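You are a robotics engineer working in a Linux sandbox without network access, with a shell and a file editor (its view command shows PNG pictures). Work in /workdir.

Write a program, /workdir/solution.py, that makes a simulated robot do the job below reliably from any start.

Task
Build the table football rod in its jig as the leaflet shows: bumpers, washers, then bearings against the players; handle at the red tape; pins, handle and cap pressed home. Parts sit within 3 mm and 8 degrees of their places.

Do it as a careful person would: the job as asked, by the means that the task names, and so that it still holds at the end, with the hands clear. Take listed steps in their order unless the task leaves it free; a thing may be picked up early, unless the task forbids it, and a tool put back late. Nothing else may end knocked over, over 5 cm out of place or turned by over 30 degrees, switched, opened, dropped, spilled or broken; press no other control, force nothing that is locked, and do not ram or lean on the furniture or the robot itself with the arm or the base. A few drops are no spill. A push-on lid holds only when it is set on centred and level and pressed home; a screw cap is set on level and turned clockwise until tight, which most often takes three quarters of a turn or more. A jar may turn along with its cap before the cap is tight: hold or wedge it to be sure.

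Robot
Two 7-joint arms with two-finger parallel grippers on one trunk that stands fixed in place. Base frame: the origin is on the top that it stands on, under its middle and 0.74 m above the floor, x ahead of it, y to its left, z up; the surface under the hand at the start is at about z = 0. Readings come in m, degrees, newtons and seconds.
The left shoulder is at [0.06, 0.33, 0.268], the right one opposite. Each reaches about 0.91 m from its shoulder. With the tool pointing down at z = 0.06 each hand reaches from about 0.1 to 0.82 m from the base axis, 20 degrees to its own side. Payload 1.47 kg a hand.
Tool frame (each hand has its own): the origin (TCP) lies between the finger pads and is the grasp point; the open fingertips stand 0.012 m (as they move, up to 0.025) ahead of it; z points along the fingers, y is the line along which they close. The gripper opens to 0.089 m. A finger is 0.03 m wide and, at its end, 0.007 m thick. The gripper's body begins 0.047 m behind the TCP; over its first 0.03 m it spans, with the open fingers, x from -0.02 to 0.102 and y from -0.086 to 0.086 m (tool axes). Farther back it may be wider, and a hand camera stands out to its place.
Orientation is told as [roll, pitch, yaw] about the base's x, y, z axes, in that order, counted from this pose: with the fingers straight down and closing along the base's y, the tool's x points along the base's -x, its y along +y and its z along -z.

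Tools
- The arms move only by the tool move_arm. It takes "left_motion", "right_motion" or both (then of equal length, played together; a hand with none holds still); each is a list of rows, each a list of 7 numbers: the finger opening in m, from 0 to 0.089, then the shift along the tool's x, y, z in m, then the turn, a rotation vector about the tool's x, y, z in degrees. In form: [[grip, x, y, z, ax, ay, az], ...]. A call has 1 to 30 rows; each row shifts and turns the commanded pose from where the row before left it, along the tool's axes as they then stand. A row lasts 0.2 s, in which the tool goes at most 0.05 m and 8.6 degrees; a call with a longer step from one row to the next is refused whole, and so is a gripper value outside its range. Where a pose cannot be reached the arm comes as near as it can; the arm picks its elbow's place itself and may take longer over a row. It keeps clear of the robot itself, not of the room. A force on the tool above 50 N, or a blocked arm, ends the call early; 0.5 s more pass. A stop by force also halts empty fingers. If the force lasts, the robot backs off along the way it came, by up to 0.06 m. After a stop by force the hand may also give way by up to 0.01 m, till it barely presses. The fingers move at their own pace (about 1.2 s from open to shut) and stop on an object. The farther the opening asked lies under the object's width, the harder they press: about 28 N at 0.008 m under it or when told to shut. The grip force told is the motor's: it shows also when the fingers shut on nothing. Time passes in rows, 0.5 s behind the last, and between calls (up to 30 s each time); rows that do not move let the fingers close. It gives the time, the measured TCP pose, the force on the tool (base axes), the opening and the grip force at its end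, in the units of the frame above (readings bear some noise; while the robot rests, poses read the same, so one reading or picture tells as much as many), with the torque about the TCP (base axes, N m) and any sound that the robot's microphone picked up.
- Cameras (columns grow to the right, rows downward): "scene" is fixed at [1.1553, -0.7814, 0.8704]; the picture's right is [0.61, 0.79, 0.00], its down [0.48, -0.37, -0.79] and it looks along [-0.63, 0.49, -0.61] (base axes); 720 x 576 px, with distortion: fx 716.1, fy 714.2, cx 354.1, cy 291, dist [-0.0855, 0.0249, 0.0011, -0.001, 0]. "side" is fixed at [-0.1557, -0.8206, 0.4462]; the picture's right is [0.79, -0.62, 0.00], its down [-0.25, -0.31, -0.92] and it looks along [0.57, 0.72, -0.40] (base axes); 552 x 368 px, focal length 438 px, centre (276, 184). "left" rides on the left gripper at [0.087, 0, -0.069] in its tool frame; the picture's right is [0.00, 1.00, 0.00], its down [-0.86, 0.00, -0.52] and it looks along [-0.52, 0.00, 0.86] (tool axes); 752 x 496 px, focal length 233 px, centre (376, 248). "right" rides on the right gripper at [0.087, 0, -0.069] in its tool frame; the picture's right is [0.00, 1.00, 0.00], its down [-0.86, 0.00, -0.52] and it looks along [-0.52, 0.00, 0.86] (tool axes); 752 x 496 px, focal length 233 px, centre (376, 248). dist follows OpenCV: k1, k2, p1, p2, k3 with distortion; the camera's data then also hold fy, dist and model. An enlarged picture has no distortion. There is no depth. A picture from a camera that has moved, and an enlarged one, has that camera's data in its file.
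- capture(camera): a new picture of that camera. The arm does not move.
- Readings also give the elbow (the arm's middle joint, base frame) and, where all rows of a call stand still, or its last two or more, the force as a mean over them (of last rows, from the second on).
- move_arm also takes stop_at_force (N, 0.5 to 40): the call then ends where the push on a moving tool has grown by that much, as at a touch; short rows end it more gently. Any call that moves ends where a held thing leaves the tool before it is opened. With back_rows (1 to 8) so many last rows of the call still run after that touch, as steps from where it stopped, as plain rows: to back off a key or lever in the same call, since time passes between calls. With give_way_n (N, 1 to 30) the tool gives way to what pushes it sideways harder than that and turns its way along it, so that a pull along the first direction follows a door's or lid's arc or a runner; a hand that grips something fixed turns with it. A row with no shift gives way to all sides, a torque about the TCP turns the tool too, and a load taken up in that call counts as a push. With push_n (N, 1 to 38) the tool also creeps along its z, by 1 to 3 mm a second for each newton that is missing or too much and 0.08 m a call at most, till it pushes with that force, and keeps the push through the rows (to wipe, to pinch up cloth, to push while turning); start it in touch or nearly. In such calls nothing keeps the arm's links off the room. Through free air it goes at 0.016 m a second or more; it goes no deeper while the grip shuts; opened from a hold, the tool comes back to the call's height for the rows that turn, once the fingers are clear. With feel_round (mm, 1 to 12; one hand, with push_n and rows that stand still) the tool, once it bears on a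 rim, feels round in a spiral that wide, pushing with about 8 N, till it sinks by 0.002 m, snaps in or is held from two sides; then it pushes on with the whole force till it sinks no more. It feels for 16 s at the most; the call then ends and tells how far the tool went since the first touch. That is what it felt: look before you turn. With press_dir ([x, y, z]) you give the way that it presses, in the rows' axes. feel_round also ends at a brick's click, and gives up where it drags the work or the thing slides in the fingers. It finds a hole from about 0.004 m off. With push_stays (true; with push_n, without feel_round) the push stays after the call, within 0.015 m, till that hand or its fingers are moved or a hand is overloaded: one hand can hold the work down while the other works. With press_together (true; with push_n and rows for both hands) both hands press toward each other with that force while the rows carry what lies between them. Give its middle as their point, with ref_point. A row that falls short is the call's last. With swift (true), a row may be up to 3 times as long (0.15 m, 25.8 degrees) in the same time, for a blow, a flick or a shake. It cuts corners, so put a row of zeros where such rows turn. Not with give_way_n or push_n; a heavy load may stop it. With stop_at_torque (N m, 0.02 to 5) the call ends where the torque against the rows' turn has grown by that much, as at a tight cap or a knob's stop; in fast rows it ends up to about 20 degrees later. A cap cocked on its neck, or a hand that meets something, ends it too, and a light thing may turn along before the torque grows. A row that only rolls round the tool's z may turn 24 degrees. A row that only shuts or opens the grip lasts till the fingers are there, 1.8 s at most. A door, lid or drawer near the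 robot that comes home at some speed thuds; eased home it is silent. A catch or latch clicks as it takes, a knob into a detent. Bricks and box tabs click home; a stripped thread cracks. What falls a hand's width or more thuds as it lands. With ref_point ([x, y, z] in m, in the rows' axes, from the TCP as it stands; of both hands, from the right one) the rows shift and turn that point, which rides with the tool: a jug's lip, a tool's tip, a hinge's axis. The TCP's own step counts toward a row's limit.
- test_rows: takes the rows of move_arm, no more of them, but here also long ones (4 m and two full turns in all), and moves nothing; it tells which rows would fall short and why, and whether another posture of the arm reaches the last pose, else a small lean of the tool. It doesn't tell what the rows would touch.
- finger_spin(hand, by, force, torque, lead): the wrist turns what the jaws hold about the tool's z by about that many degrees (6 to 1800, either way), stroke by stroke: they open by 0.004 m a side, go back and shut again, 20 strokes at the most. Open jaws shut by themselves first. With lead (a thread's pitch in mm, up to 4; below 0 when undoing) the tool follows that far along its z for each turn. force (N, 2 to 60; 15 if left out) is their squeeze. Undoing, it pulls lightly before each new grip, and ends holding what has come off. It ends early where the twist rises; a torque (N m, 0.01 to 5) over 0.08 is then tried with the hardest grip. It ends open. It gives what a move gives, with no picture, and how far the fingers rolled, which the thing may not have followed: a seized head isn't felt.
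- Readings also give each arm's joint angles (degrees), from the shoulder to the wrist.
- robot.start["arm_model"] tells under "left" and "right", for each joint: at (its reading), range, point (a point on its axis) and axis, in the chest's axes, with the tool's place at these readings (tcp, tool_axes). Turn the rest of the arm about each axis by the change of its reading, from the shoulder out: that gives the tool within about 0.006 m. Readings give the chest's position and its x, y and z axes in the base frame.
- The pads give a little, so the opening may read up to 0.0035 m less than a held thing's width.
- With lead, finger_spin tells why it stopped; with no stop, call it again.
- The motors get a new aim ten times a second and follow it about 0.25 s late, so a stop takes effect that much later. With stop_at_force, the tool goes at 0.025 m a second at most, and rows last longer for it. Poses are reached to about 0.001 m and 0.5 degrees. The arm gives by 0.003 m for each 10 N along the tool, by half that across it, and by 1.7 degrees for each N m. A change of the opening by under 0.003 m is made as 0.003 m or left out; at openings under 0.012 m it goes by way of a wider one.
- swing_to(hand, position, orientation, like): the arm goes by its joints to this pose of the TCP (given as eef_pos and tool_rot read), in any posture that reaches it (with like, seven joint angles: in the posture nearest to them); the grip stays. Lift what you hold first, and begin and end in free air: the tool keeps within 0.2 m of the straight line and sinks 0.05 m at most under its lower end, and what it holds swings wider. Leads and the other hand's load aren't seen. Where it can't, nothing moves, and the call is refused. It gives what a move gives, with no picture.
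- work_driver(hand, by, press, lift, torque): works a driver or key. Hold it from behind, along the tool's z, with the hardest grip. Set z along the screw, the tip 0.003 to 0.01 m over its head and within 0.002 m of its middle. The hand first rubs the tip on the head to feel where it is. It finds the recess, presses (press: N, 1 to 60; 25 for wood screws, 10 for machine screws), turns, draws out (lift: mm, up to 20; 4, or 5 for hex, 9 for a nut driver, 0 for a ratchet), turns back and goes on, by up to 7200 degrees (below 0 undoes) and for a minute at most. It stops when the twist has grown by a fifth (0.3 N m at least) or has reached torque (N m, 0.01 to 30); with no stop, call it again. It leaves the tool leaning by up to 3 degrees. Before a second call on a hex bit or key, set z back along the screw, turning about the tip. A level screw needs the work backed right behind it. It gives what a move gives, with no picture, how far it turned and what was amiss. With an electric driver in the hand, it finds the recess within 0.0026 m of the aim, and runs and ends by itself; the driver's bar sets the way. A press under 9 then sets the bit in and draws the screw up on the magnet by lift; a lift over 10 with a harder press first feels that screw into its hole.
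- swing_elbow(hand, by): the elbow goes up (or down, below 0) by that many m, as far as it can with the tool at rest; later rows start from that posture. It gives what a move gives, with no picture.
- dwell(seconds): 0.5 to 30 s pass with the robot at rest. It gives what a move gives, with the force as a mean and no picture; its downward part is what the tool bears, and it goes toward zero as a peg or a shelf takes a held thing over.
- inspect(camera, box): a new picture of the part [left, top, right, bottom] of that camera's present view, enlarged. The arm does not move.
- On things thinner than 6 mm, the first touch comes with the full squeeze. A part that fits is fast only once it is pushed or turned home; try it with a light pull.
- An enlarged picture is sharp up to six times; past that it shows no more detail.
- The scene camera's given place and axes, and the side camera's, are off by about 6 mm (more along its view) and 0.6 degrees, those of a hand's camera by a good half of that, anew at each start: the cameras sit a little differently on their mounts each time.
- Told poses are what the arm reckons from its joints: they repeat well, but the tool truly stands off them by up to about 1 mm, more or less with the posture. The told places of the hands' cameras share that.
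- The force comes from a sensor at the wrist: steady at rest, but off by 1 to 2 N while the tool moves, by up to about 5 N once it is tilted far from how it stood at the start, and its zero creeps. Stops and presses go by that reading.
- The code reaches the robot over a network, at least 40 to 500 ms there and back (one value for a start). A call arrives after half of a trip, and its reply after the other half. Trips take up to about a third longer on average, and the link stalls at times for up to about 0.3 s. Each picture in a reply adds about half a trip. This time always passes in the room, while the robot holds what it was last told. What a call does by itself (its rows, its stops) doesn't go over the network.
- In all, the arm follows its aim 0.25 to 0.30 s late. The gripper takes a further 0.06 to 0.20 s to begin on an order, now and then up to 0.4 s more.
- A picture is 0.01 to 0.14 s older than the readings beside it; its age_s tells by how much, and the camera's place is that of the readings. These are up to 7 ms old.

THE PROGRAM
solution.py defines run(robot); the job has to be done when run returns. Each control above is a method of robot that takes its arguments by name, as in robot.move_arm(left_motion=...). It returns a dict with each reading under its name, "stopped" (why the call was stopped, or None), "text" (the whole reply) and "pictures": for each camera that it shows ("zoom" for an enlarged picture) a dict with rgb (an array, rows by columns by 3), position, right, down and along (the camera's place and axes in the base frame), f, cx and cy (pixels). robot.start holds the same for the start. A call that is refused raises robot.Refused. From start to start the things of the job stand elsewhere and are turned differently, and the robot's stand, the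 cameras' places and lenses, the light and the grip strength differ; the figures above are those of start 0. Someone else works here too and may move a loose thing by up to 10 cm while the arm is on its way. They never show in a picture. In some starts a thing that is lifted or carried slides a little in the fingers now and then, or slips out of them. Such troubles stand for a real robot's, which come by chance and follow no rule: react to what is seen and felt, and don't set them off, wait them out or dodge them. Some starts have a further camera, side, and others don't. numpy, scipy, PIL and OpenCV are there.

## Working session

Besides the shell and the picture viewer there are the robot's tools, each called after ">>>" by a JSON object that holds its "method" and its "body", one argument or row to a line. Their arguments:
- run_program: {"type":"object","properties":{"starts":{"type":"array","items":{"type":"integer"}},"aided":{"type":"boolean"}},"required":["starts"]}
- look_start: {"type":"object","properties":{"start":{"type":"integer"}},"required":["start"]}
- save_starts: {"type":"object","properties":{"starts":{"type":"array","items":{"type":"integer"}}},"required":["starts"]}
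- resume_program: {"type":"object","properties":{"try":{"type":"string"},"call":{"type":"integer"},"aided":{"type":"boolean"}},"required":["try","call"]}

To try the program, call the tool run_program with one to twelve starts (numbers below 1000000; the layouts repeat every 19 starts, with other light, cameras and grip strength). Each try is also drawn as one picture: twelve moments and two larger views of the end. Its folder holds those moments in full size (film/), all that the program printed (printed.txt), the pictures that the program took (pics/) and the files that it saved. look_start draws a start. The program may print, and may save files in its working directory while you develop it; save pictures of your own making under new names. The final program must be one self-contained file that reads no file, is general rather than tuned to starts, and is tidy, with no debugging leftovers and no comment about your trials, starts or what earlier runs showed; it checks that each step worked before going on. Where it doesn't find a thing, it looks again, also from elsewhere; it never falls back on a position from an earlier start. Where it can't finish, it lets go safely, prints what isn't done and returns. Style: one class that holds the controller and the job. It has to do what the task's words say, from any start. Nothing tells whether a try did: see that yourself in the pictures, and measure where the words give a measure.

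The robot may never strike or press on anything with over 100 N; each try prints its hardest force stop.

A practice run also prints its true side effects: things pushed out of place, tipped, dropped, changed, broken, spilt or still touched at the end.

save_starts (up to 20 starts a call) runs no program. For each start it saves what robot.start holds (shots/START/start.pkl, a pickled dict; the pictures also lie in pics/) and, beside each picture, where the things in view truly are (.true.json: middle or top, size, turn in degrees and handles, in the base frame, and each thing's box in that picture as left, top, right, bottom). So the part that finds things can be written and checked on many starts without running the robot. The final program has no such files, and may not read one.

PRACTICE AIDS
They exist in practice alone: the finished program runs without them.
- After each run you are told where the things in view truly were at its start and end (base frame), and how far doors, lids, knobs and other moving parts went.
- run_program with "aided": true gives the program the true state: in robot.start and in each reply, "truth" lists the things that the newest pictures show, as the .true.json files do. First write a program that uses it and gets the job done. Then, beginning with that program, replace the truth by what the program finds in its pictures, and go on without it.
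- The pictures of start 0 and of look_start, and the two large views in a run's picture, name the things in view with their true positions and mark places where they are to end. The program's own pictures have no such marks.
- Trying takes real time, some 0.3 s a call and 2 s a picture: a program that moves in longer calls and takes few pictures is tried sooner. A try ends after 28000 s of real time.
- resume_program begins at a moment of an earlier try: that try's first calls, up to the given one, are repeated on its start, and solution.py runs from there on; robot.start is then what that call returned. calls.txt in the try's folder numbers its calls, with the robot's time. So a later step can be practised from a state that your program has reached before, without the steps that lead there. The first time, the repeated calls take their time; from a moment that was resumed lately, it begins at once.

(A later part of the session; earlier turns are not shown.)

```bash
cd /workdir && cat src/d_vision.py
```

```text
    def survey(self, stands=STANDS):
        """Pictures of the whole work top, taken by both hands from high up."""
        views = []
        for ahead, aside, pitch in stands:
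            for hand in sorted(HANDS, key=lambda hand: SIDE[hand] * spot(self.pose(hand))[1]):
                self.travel(hand, frame([ahead, SIDE[hand] * aside, 0.30], attitude(180.0, pitch)))
            views += [self.enlarge(hand, [left, 0, left + 440, 290]) for hand in HANDS for left in (0, 312)]
        return views

    def screw_views(self, hand):
        """Pictures of the jig's screws from all round."""
        jig, views = self.all_of("jig")[0], []
        self.park(OTHER[hand])
        for along, yaw, slant, distance in ((0, 180, 0, 0.22), (1, 90, 25, 0.2), (-1, 90, -10, 0.2),
                                            (0, 180, 30, 0.27), (-1, 270, 25, 0.2), (1, 270, -10, 0.2)):
            point = placed(jig.pose, SCREWS.mean(0) + Y * along * SCREWS[:, 1].max())
            self.travel(hand, self.viewpoint(hand, point, distance, yaw, slant))
            views.append(self.snap(hand, point, 0.15 if along else 0.22))
        return views

    def calibrate(self, views):
        """Finds the jig's place, how each camera sits on its hand and how far each arm is off."""
        jig, seen = self.all_of("jig")[0], []
        for view in views:
            for screw in SCREWS:
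                pose = jig.pose @ frame(screw)
                if in_view(view, spot(pose), 25.0):
                    pose = search(view, "screw", [pose], 0.012)[0]
                    pose, mark = fit([view], "screw", pose, (3, 3, 0, 0, 0, 0), reach=0.002)
                    if mark > FAIR:
                        seen.append((view, screw, project(view, spot(pose))))
        if min(sum(view.hand == hand for view, _, _ in seen) for hand in HANDS) < 6:
            raise Trouble("the jig's screws were not seen")
        sigma = np.array([0.02, 0.02, 0, 0, 0, 0.03] + ([0.0035] * 3 + [0.007] * 3 + [0.0006, 0.0006, 0.001]) * 2)

        def unpack(values):
            jig_error, *errors = np.split(values * sigma, [6, 15])
            return (jig.pose @ twist(jig_error), {hand: twist(error[:6]) for hand, error in zip(HANDS, errors)},
                    {hand: error[6:] for hand, error in zip(HANDS, errors)})

        def misses(values):
            pose, mount_error, bias = unpack(values)
            rows = [values]
            for view, screw, pixel in seen:
                local = placed(inverse(view.pose @ mount_error[view.hand]), placed(pose, screw) + bias[view.hand])
                rows.append((local[:2] - (pixel - view.centre) * local[2] / view.f) / 0.0003)
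            return np.concatenate(rows)

        values = least_squares(misses, np.zeros(len(sigma)), loss="soft_l1", f_scale=2.0).x
        values = least_squares(misses, values, loss="cauchy", f_scale=2.5).x
        jig.pose, self.mount_error, self.bias = unpack(values)
        self.aim = {hand: shifted(self.aim[hand], -self.bias[hand]) for hand in HANDS}

    # ------------------------------------------------------------------ finding things

    def all_of(self, kind):
        return [thing for thing in self.things if thing.kind == kind]

    def scenery(self, point, reach, skip=()):
        """The known pieces round a point."""
        return [(pose, part) for pose, part in self.pieces(skip) if np.linalg.norm(gap_to(pose, part, point)) < reach]

    def ground(self, point):
        """The height of the board or of the table under a point."""
        boards = [(thing.pose, DRAWINGS[thing.kind][0]) for thing in self.all_of("jig") + self.all_of("tray")]
        return max([0.0] + [part.high[2] for pose, part in boards if not gap_to(pose, part, point)[:2].any()])

    def resting(self, kind, pose):
        """The pose after a lying pin's shank has sunk onto the table or onto the edge of a board."""
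        if kind != "pin" or upright(pose):
            return pose
        level, lengths = frame(spot(pose), level_axes(pose)), np.linspace(0.008, 0.032, 9)
        rises = [self.ground(point) + 0.002 - spot(pose)[2] for point in placed(level, np.outer(lengths, X))]
        return level @ frame(axes=turn(Y, -np.degrees(np.arctan2(rises, lengths)).max()))

    def turnings(self, kind, pose, point, turns):
        return [self.resting(kind, trial) for trial in turned_about(pose, point, np.array(turns))]

    def taken(self, point, kind, skip):
        """Whether a patch at this point belongs to a thing that is known already."""
        skip = list(skip) + ([] if kind in FIXTURES else self.all_of("jig") + self.all_of("tray"))
        skip += self.all_of("rod") if kind == "rest" else []
        return any(np.linalg.norm(gap_to(pose, part, [*point[:2], placed(pose, (part.low + part.high) / 2)[2]])) < 0.002
                   for pose, part in self.walls + self.pieces(skip))

    def has_room(self, kind, pose, skip):
        """Whether a part could lie so without being inside another thing."""
        skip = list(skip) + self.all_of("leaflet") + (self.all_of("tray") if kind in IN_TRAY else [])
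        return self.clearance(corners_of(kind, pose)[None], 0.0, skip)[0] > -0.0025

    def match(self, views, kind, lie, place, skip=()):
        """Fits a thing that lies so to the patch at a place. Returns its pose and a mark."""
        span, step, reach = SWEEPS.get(kind, (180.0, 12.0, 0.0075))
        corners = corners_of(kind)
        lying = shifted(lie, -placed(lie, np.array(KIT[kind].patch) * MM) * [1, 1, 0])
        foot = frame([*place[:2], 0.0 if kind in FIXTURES else self.ground(place)])
        scenery = self.scenery(spot(foot @ lying), np.linalg.norm(corners, axis=1).max() + 0.05, skip)

        def merit(view):
            steepness = unit(spot(view.pose) - place)[2]
            return in_view(view, place, 15.0) * (0.1 + in_view(view, placed(foot @ lying, corners)).mean()) * steepness

        stands = {}
        for view in sorted(filter(merit, views), key=merit, reverse=True):
            stands.setdefault(tuple(spot(view.pose).round(2)), view)
        views = list(stands.values())[:3]
        views = [view for view in views if merit(view) > 0.6 * merit(views[0])]
        best = foot @ lying, 0.0
        for view in views[:2]:
            pose = search(view, kind, self.turnings(kind, foot @ lying, place, np.arange(-span, span, step)), reach, scenery)[0]
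            turns = self.turnings(kind, pose, placed(pose, np.array(KIT[kind].patch) * MM), (0.0, -0.4 * step, 0.4 * step))
            pose = search(view, kind, turns, max(0.0045, reach / 5), scenery)[0]
            spread = (reach / 2 / MM, reach / 2 / MM, 0, 0, 0, step / 2)
            result = fit([view] if kind == "jig" else views, kind, pose, spread, scenery, reach=max(0.003, reach / 4))
            best = max(best, result, key=lambda result: result[1])
            if not FAIR / 3 < best[1] < KIT[kind].sure:
                break
        return best

    def detect(self, views, kind, lie, count, skip=()):
        """Marks and poses for up to so many things of a kind that lie so in the views, besides the known ones."""
        entry = KIT[kind]
        height = placed(lie, np.array(entry.patch) * MM)[2] + (0.003 if kind in IN_TRAY else 0.0)
        size = 1.8 * DRAWINGS[kind][0].high[1:] if upright(lie) else np.array(entry.size) * MM
        places = [placed(tray.pose, [x * MM, y * MM, height + 0.003]) for tray in self.all_of("tray")
                  for nest, x, y, _, _ in NESTS if nest == kind]
        places += list(patches(views, entry.colours, size, height, self.table))
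        peaks = (place for place in places if not self.taken(place, kind, skip))
        found = []
        for _, place in zip(range(4 + 6 * count), peaks):
            pose, mark = self.match(views, kind, lie, place, skip)
            if mark > entry.sure / 2 and (kind in FIXTURES or self.has_room(kind, pose, skip)):
                found = sorted(found + [(mark, pose)], key=lambda result: -result[0])
                found = [(mark, pose) for index, (mark, pose) in enumerate(found) if not any(
                    np.linalg.norm(spot(pose) - spot(other)) < max(size) for _, other in found[:index])]
            if sum(mark > entry.sure for mark, _ in found) >= count:
                break
        return found[:count]

    def note(self, views, kinds):
        """Adds the things of these kinds that the views show and that are not known yet."""
        for kind in kinds:
            known = len(self.all_of(kind))
            if known < KIT[kind].count:
                for number, (mark, pose) in enumerate(self.detect(views, kind, LIES[kind], KIT[kind].count - known), known + 1):
                    self.things.append(SimpleNamespace(name=f"{kind} {number}", kind=kind, pose=LIES[kind], fitted=False,
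                                                       doubtful=mark < KIT[kind].sure and kind in GRIPS))
                    self.update(self.things[-1], pose)

    def overlook(self, point, distance, span, yaws=YAWS, slants=SLANTS):
        """A picture from above a point, in a list that is empty where no hand gets there."""
        hand = self.visit(point, distance, yaws, slants)
        return [self.snap(hand, point, span)] if hand else []

    def sweep(self):
        """Closer pictures of the whole work top, piece by piece."""
        return [view for index, aside in enumerate(np.arange(-0.54, 0.55, 0.18))
                for ahead in (0.16, 0.36, 0.54)[::1 if index % 2 else -1]
                for view in self.overlook(np.array([ahead, aside, 0.0]), 0.26, 0.3)]

    def take_stock(self):
        """Finds the jig, calibrates the cameras on it, and finds everything else."""
        views = self.survey()
        self.table = table_top(views)
        self.note(views, ["jig"])
        if not self.things:
            views += self.survey(OTHER_STANDS)
            self.note(views, ["jig"])
        if not self.things:
            raise Trouble("the jig was not found")
        self.calibrate([view for hand in HANDS for view in self.screw_views(hand)])
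        for view in views:
            view.pose = shifted(view.pose @ self.mount_error[view.hand], -self.bias[view.hand])
        self.note(views, KIT)
        for look in (lambda: self.survey(OTHER_STANDS), self.sweep):
            if self.missing():
                self.note(look(), KIT)
        if self.missing():
            raise Trouble("not found: " + ", ".join(self.missing()))
        for thing in self.things:
            if thing.doubtful:
                self.find_again(thing)

    def missing(self):
        return [kind for kind in KIT if kind not in ("pin block", "rest", "dish") and len(self.all_of(kind)) < KIT[kind].count]

    def find_again(self, thing):
        """Looks for a thing that is not where it was, nearby and then all over, and checks finds from close by."""
        kind, last, refuted = thing.kind, spot(thing.pose) * [1, 1, 0], []
        lies = [LIES[kind]] + ([UPENDED[kind]] if kind in UPENDED else [])
        thing.fitted = False
        for look in (lambda: self.overlook(last, 0.28, 0.34), self.survey, lambda: self.survey(OTHER_STANDS), self.sweep):
            views = look()
            finds = [find for lie in lies for find in self.detect(views, kind, lie, 2 + len(refuted), [thing])]
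            for first_mark, pose in sorted(finds, key=lambda find: -find[0])[:3 + len(refuted)]:
                place = placed(pose, np.array(KIT[kind].patch) * MM)
                if all(np.linalg.norm(place - other) > 0.02 for other in refuted):
                    close = self.overlook(place, 0.19, 2 * extent(kind)[1] + 0.06)
                    pose, mark = max((self.match(close, kind, lie, place, [thing]) for lie in lies), key=lambda find: find[1])
                    if mark > np.clip(1.3 - first_mark / KIT[kind].sure, 0.55, 0.75) * KIT[kind].sure:
                        self.update(thing, pose)
                        return
                    refuted.append(place)
        raise Trouble(f"the {kind} was not found again")

    def update(self, thing, pose):
        """A part that looks alike from both ends is taken to point about as before, or down."""
        if thing.kind in (*IN_TRAY, "chest") and axis(pose, 0) @ (axis(thing.pose, 0) - 0.3 * Z) < 0:
            pose = pose @ END_FOR_END
        thing.pose = pose

    # ------------------------------------------------------------------ close looks

    def in_the_way(self, thing):
        """The pieces round a thing and in the hands, which may hide it or lie behind it."""
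        middle, radius = extent(thing.kind)
        return self.scenery(placed(thing.pose, middle), radius + 0.04, [thing]) + [
            (self.held_pose(hand), part) for hand in HANDS if self.held[hand] for part in DRAWINGS[self.held[hand][0].kind]]

    def measure(self, view, thing, spread, turns=(0.0,), reach=0.009):
        """Corrects a thing's pose by a close view. Returns False if it is not about where it should be."""
        middle, scenery = placed(thing.pose, extent(thing.kind)[0]), self.in_the_way(thing)
        axes = np.eye(3) if upright(thing.pose) else level_axes(thing.pose)
        plane = axes[:, 0], axes[:, 1] * (spread[1] >= spread[0] / 2)
        found = search(view, thing.kind, self.turnings(thing.kind, thing.pose, middle, turns), reach, scenery, plane)[0]
        pose, mark = max((fit([view], thing.kind, pose, spread, scenery, axes, 0.002) for pose in (thing.pose, found)),
                         key=lambda result: result[1])
        if mark > 0.6 * KIT[thing.kind].sure:
            thing.pose = pose
        return mark > 0.6 * KIT[thing.kind].sure

    def look_at(self, hand, thing, spread, turns=(0.0,), reach=0.009):
        middle, radius = extent(thing.kind)
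        return self.measure(self.snap(hand, placed(thing.pose, middle), 2 * radius + 0.035), thing, spread, turns, reach)

    def confirm(self, hand, thing, spread, reach=0.009):
        """Whether a thing is about where it should be, seen from here or else from elsewhere. If not, it is sought."""
        if hand and self.look_at(hand, thing, spread, reach=reach):
            return True
        for slant in (0.0, 30.0):
            hand = self.visit(spot(thing.pose), 0.19, slants=(slant,))
            if hand and self.look_at(hand, thing, spread, reach=reach):
                return True
        self.find_again(thing)
        return False

    def look_in_hand(self, hand, toward=None):
        """Measures how the held thing sits in the fingers. Returns the view, which may take in a point too,
        or None if the thing has slid too far to be measured."""
        thing, tool, pose = self.held[hand][0], self.pose(hand), self.held_pose(hand)
        middle, radius = extent(thing.kind)
        middle = placed(pose, middle)
        toward = middle if toward is None else toward
        view = self.snap(hand, (middle + toward) / 2, 2 * radius + 0.025 + np.linalg.norm(toward - middle) / 2)
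        scenery = self.scenery(middle, radius + 0.1)
        pinch = placed(tool, Z * (tip_reach(self.width(hand)) - 0.005))
        firm = fit([view], thing.kind, pose, (1.2, 0.3, 1.2, 0.3, 1.5, 0.7), scenery, tool[:3, :3], 0.002)
        pivots = float(not upright(pose))
        turns = np.unique(np.array([0.0, -7.0, 7.0, -14.0, 14.0, -24.0, 24.0]) * pivots)
        slid = search(view, thing.kind, turned_about(pose, pinch, turns, axis(tool, 1)), 0.009, scenery, (Z, np.zeros(3)))[0]
        slid = fit([view], thing.kind, slid, (2, 0.3, 3 * pivots, 0.3, 6 * pivots, 1), scenery, tool[:3, :3], 0.003)
        shown = [mark * len(outline(view, thing.kind, pose, scenery).points) for pose, mark in (firm, slid)]
        found, mark = slid if slid[1] > firm[1] + 0.08 and shown[1] > shown[0] else firm
        if mark < (FAIR if thing.kind == "pin" else 1.75 * FAIR):
            return None
        self.held[hand] = thing, inverse(found) @ tool
        return None if apart(found @ inverse(pose) @ frame(pinch), frame(pinch), 0.0045, 9.0) else view
```

```bash
cd /workdir && cat src/e_handling.py
```

```text
    # ------------------------------------------------------------------ taking and setting down

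    def grasps(self, thing):
        """Ways to hold a thing: the tool's pose in its frame, its width there, and a demerit."""
        ways, level = [], turn(Z, heading(axis(thing.pose, 1)) - 90.0)
        ground = min(self.ground(spot(thing.pose)), max(0.0, spot(thing.pose)[2] - spot(LIES[thing.kind])[2] + 0.001))
        grips = UPENDED_GRIPS if upright(thing.pose) else GRIPS
        for yaw, width, (along, height), depth, floor, pitches, aside, demerit in grips[thing.kind]:
            middle = spot(thing.pose) + (axis(thing.pose, 0) * along + Z * height) * MM
            rolls = (0, -10, 10) if demerit and depth > 0 else (0,)
            for side, pitch, roll, offset in product((0.0, 180.0), pitches, rolls, {0, -aside, aside}):
                axes = level @ attitude(yaw + side, pitch, roll)
                pose = frame(middle - axes @ [offset * MM, 0.0, tip_reach(width * MM) - depth * MM], axes)
                corners = [(x, y * (width / 2 + 8) * MM, tip_reach(width * MM) - z) for x, z in FINGERTIP for y in (-1, 1)]
                lift = max(0.0, ground + floor * MM - placed(pose, corners)[:, 2].min())
                if lift <= 0.7 * max(depth, 0) * MM:
                    ways.append(SimpleNamespace(
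                        pose=inverse(thing.pose) @ shifted(pose, Z * lift), width=width * MM, exact=not demerit,
                        demerit=demerit + abs(pitch - pitches[0]) / 250 + (abs(offset) + abs(roll)) / 150))
        return ways

    def marks(self, thing, ways, poses, gap, skip=()):
        """Marks for holding a thing at some poses, by hand, pose and way to hold it."""
        marks = np.zeros((len(HANDS), len(poses), len(ways)))
        for width in {way.width for way in ways}:
            chosen = [index for index, way in enumerate(ways) if way.width == width]
            tools = (np.asarray(poses)[:, None] @ np.array([ways[index].pose for index in chosen])).reshape(-1, 4, 4)
            for row, hand in enumerate(HANDS):
                low = self.rate(hand, tools, width + gap, (thing, *skip))
                high = (self.postures(hand, shifted(tools, Z * HOVER))[1] - 3.0) / 10.0
                mark = np.minimum(low, high)
                marks[row][:, chosen] = (mark * (1.0 - 0.5 * axis(tools, 1)[:, 2] ** 2 * (mark > 0))).reshape(len(poses), -1)
        return marks - [way.demerit for way in ways] * (marks > 0) * marks

    def open_places(self, thing):
        """Poses on open table, away from where the rod is to go, at which a thing can be put down."""
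        ground = level_grid(0.012)[70:250:10, 150:-150:10].reshape(-1, 3)
        free = np.minimum(self.clearance(ground[:, None], 0.0, (thing,), enough=0.1),
                          np.abs(placed(inverse(self.all_of("jig")[0].pose), ground)[:, 0]) - 0.02)
        merit = np.minimum(free - extent(thing.kind)[1], 0.045) - 0.03 * np.abs(ground[:, 1])
        lie = LIES[thing.kind]
        if thing.kind in UPENDED and upright(thing.pose):
            lie = frame(spot(UPENDED[thing.kind]), thing.pose[:3, :3])
        poses = []
        for _ in range(3):
            place = ground[merit.argmax()] * [1, 1, 0]
            merit[np.linalg.norm(ground - place, axis=1) < 0.15] = -1.0
            centred = shifted(lie, -extent(thing.kind)[0] * [1, 1, 0])
            poses += list(frame(place, turn(Z, np.arange(0.0, 360.0, 30.0))) @ centred)
        return np.array(poses)

    def plan(self, thing, goals, skip=(), aside=False):
        """Picks a hand, a way to hold the thing and a goal; or a place on the way, if none suits."""
        def best(ways, here, there, goals, direct):
            both = np.minimum(here, there) + 0.1 * (here + there) * (np.minimum(here, there) > 0)
            row, goal, way = np.unravel_index(np.argmax(both), both.shape)
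            return SimpleNamespace(thing=thing, hand=HANDS[row], way=ways[way], goal=goals[goal], direct=direct,
                                   mark=both.max())

        ways = self.grasps(thing)
        exact = [way for way in ways if way.exact]
        if not exact:
            return SimpleNamespace(thing=thing, direct=False, mark=0.0)
        there = self.marks(thing, exact, goals, 0.004, skip)
        direct = best(exact, self.marks(thing, exact, [thing.pose], 0.005), there, goals, True)
        if direct.mark > 0.5 and not aside:
            return direct
        here = self.marks(thing, ways, [thing.pose], 0.005)
        places = self.open_places(thing)
        onward = np.minimum(self.marks(thing, exact, places, 0.012), there.max(1, keepdims=True)).max((0, 2))
        chosen = np.argsort(-here.max((0, 1)))[:8]
        ways = [ways[index] for index in chosen]
        down = np.minimum(self.marks(thing, ways, places, 0.008), onward[:, None])
        staged = best(ways, here[:, :, chosen], down, places, False)
        return staged if aside or direct.mark <= 0 or staged.mark > 1.3 * direct.mark + 0.15 else direct

    def pick(self, hand, thing, way):
        """Takes a thing and lifts it. Returns False if it has to be planned anew."""
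        self.park(OTHER[hand])
        planned = thing.pose
        gap = max((0.02, 0.014, 0.009, 0.005), key=lambda gap: gap + self.rate(
            hand, (planned @ way.pose)[None], way.width + gap, (thing,), 0.003)[0])
        self.set_grip(hand, max(way.width + gap, 0.024))
        self.travel(hand, shifted(planned @ way.pose, Z * HOVER))
        turns = [0.0, -8.0, 8.0] + ([180.0, 172.0, 188.0] if thing.kind == "pin" else [])
        if not self.look_at(hand, thing, (3, 3, 0, 0, 0, 6), turns):
            self.find_again(thing)
            return False
        tool = thing.pose @ way.pose
        if angle_between(thing.pose, planned) > 15 or self.rate(hand, tool[None], way.width + gap, (thing,))[0] <= 0:
            return False
        self.opening[hand] = way.width + gap
        self.settle(hand, shifted(tool, Z * 0.03))
        if self.shift(hand, -Z * 0.012, step=0.004, stop_at_force=4.0):
            self.settle(hand, shifted(tool, Z * 0.018))
            self.shift(hand, -Z * 0.018, step=0.003, rest=1, stop_at_force=4.0)
        if spot(self.pose(hand))[2] > spot(tool)[2] + 0.002:
            self.setbacks += [(either, pose, 0.3) for either in HANDS for pose in (tool, tool @ END_FOR_END)]
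            self.shift(hand, Z * HOVER)
            return False
        self.settle(hand, tool)
        self.set_grip(hand, way.width - SQUEEZE.get(thing.kind, 0.008))
        if abs(self.width(hand) - way.width) > 0.0045:
            self.setbacks.append((hand, tool, 0.6))
            self.release(hand, way.width + gap)
            return False
        self.held[hand] = thing, inverse(thing.pose) @ tool @ frame(spot(inverse(tool) @ self.pose(hand)) * [1, 0, 1])
        self.shift(hand, Z * 0.012, step=0.006)
        self.shift(hand, Z * (HOVER - 0.012), step=0.02)
        return True

    def release(self, hand, opening):
        """Opens the fingers and lifts the hand."""
        if self.held[hand]:
            self.held[hand][0].pose = self.held_pose(hand)
        self.held[hand] = None
        self.set_grip(hand, opening)
        self.shift(hand, Z * 0.015, step=0.008)
        self.shift(hand, Z * (HOVER - 0.015))

    def carry(self, hand, pose, toward=None):
        """Brings the held thing to a pose in free air and returns a view of it. If it has slid, it is set down."""
        self.travel(hand, pose @ self.held[hand][1])
        view = self.look_in_hand(hand, toward)
        if view is None:
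            raise Lost(self.put_aside(hand))
        return view

    def bring(self, hand, pose):
        self.settle(hand, pose @ self.held[hand][1])

    def feel_down(self, hand, goal, force=3.0):
        """Lowers the held thing to a goal's height, or till it touches. Returns how far above it it stays."""
        def above():
            return spot(self.held_pose(hand))[2] - spot(goal)[2]

        self.shift(hand, -Z * (above() + 0.002), step=0.0015, rest=1, stop_at_force=force)
        return above()

    def ease_off(self, hand):
        """Stops pressing down, so that the fingers do not drag the thing along as they open."""
        self.move(hand, shifted(self.pose(hand), Z * 0.0005))

    def put_down(self, hand, pose):
        """Sets the held thing on the table, however it has come to sit in the fingers."""
        thing, grasp = self.held[hand]
        self.travel(hand, shifted(pose, Z * HOVER) @ grasp)
        doubt = 0.008 if self.look_in_hand(hand) else 0.028
        self.shift(hand, Z * (doubt - corners_of(thing.kind, self.held_pose(hand))[:, 2].min()), step=0.02)
        self.shift(hand, -Z * (doubt + 0.004), step=0.0015, rest=1, stop_at_force=2.0)
        self.ease_off(hand)
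        self.release(hand, self.width(hand) + 0.012)
        thing.pose = shifted(pose, (spot(thing.pose) - spot(pose)) * [1, 1, 0])

    def put_aside(self, hand):
        """Sets the held thing on the best open place, and returns it."""
        thing, grasp = self.held[hand]
        places = self.open_places(thing)
        self.put_down(hand, places[self.rate(hand, places @ grasp, self.opening[hand] + 0.02).argmax()])
        return thing

    def handiest(self, stages, opening, skip, hands=HANDS):
        """The hand, and the first pose of the series, that suit best all along; and their mark."""
        options = []
        for hand in hands:
            marks = np.min([self.rate(hand, poses, opening, skip) for poses in stages], 0)
            effort = np.abs(self.postures(hand, stages[0])[0] - self.joints(hand)).max(1) / 1000
            effort += np.linalg.norm(spot(stages[0]) - self.shoulder[hand], axis=1) + 2.0 * (1.0 + axis(stages[0], 2)[:, 2])
            best = np.argmax(marks - effort)
            options.append((marks[best] - effort[best], hand, stages[0][best], marks[best]))
        return max(options, key=lambda option: option[0])[1:]

    def plan_shove(self, thing, push):
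        """How shut fingers can best move a thing over the ground, and a mark. A part is dragged by its top, and
        a pin rolls at half the fingers' pace as it goes sideways. Anything else is pushed from behind."""
        way, corners, start = unit(push), corners_of(thing.kind, thing.pose), spot(thing.pose)
        if thing.kind in GRIPS:
            along, across, _ = level_axes(thing.pose).T
            radius = DRAWINGS["pin"][0].high[2] * (thing.kind == "pin")
            slack = across * (push @ across) * (radius > 0)
            middle = np.append(start[:2], corners[:, 2].max() - radius) - slack / 2
            tools = np.array([frame(middle, turn(along, lean) @ attitude(heading(along) + yaw))
                              @ frame([x, y, -radius - tip_reach(0.0)]) for lean, yaw, x, y in product(
                                  (0, -12, 12) if radius else (0,), range(0, 360, 30), (0, -0.007, 0.007), (0, -0.004, 0.004))])
        else:
            slack = way * 0.004
            behind = start + way * (((corners - start) @ way).min() - FINGER_EDGE) - slack + Z * 0.007
            tools = np.array([frame(behind, attitude(heading(way) + yaw, pitch, roll)) @ frame(-Z * tip_reach(0.0))
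                              for yaw, pitch, roll in product((0, 180), LEANS[:3], LEANS[:3])])
        stages = [shifted(tools, offset) for offset in (*np.linspace(0.0, push + slack, 5), Z * HOVER)]
        hand, tool, mark = self.handiest(stages, 0.0, [thing])
        return SimpleNamespace(hand=hand, tool=tool, push=push, stroke=push + slack, mark=mark)

    def can_slide(self, thing, push):
        swept = corners_of(thing.kind, thing.pose) + np.linspace(0.0, 1.0, 12)[:, None, None] * push
        free = self.clearance(swept, 0.0, [thing])
        return free.min() > min(free[0], 0.0) - 0.001

    def shove(self, thing, plan):
        hand, before = plan.hand, thing.pose
        self.park(OTHER[hand])
        self.set_grip(hand, 0.0)
        self.travel(hand, shifted(plan.tool, Z * HOVER))
        self.settle(hand, shifted(plan.tool, Z * 0.035))
        arrived = self.move(hand, shifted(plan.tool, Z * 0.004), step=0.005, stop_at_force=4.0)
        if arrived and thing.kind in GRIPS:
            self.shift(hand, -Z * 0.008, step=0.001, stop_at_force=2.5)
            self.shift(hand, plan.stroke, step=0.003, push_n=4.0, press_dir=(-self.aim[hand][2, :3]).tolist())
        elif arrived:
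            self.shift(hand, -Z * 0.004)
            self.shift(hand, plan.stroke, step=0.003, stop_at_force=5.0)
            self.shift(hand, -unit(plan.stroke) * 0.003)
        self.shift(hand, Z * HOVER)
        self.set_grip(hand, 0.04)
        self.find_again(thing)
        if not apart(before, thing.pose, 0.004, 15.0):
            self.setbacks.append((hand, plan.tool, 0.3))

    def openness(self, thing, pushes):
        """The share of the space round a thing that is empty, after each of some pushes."""
        half = DRAWINGS[thing.kind][0].high[1]
        rings = [(*point, height) for more, height in ((0.005, 0.004), (0.011, 0.004), (0.018, 0.008), (0.028, 0.018))
                 for point in circle(half + more, 24)]
        points = spot(thing.pose) * [1, 1, 0] + Z * self.ground(spot(thing.pose)) + pushes[:, None] + rings
        return (self.clearance(points.reshape(-1, 1, 3), 0.0, [thing]) > 0).reshape(len(pushes), -1).mean(1)

    def free(self, thing):
        """Drags a part that is hard to take to where it has more room. Returns False if there is no way to."""
        if thing.kind in IN_TRAY:
            return False
        asides = (0, -6, 6, -12, 12) if thing.kind == "pin" else (0, -20, 20, -40, 40)
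        pushes = np.array(list(product((0, -15, 15, -30, 30, -50, 50, -75, 75), asides, [0]))) @ level_axes(thing.pose).T * MM
        pushes = pushes[[self.can_slide(thing, push) for push in pushes]]
        room = self.openness(thing, pushes)
        gains = room - room[0] - 0.02 - np.linalg.norm(pushes, axis=1)
        best = SimpleNamespace(mark=0.0)
        for index in np.argsort(-gains)[:min(8, np.sum(gains > 0))]:
            best = max(best, self.plan_shove(thing, pushes[index]), key=lambda plan: plan.mark)
            if best.mark > FAIR:
                break
        if best.mark > 0:
            self.shove(thing, best)
        return best.mark > 0

    def loose(self, kind):
        return [thing for thing in self.all_of(kind) if not thing.fitted]

    def fetch(self, things, goals, skip=(), aside=False):
        """Gets one of some things into a hand that can bring it to one of the goals; or only lays it on open table."""
        setbacks = len(self.setbacks)
        for _ in range(12):
            plans = [self.plan(thing, goals, skip, aside) for thing in things]
            plan = max(plans, key=lambda plan: plan.mark + 0.5 * plan.direct * (plan.mark > FAIR))
            if plan.mark < (TIGHT if len(self.setbacks) == setbacks else 3 * TIGHT):
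                before = plan.thing.pose
                self.find_again(plan.thing)
                if apart(before, plan.thing.pose, 0.005, 10.0) or self.free(plan.thing):
                    continue
                plan = self.plan(plan.thing, goals, skip, aside)
            if plan.mark <= 0:
                break
            if self.pick(plan.hand, plan.thing, plan.way):
                if not plan.direct:
                    self.put_down(plan.hand, plan.goal)
                if plan.direct or aside:
                    return plan.hand, plan.thing, plan.goal
        if not aside:
            raise Trouble(f"a {things[0].kind} could not be taken")
```

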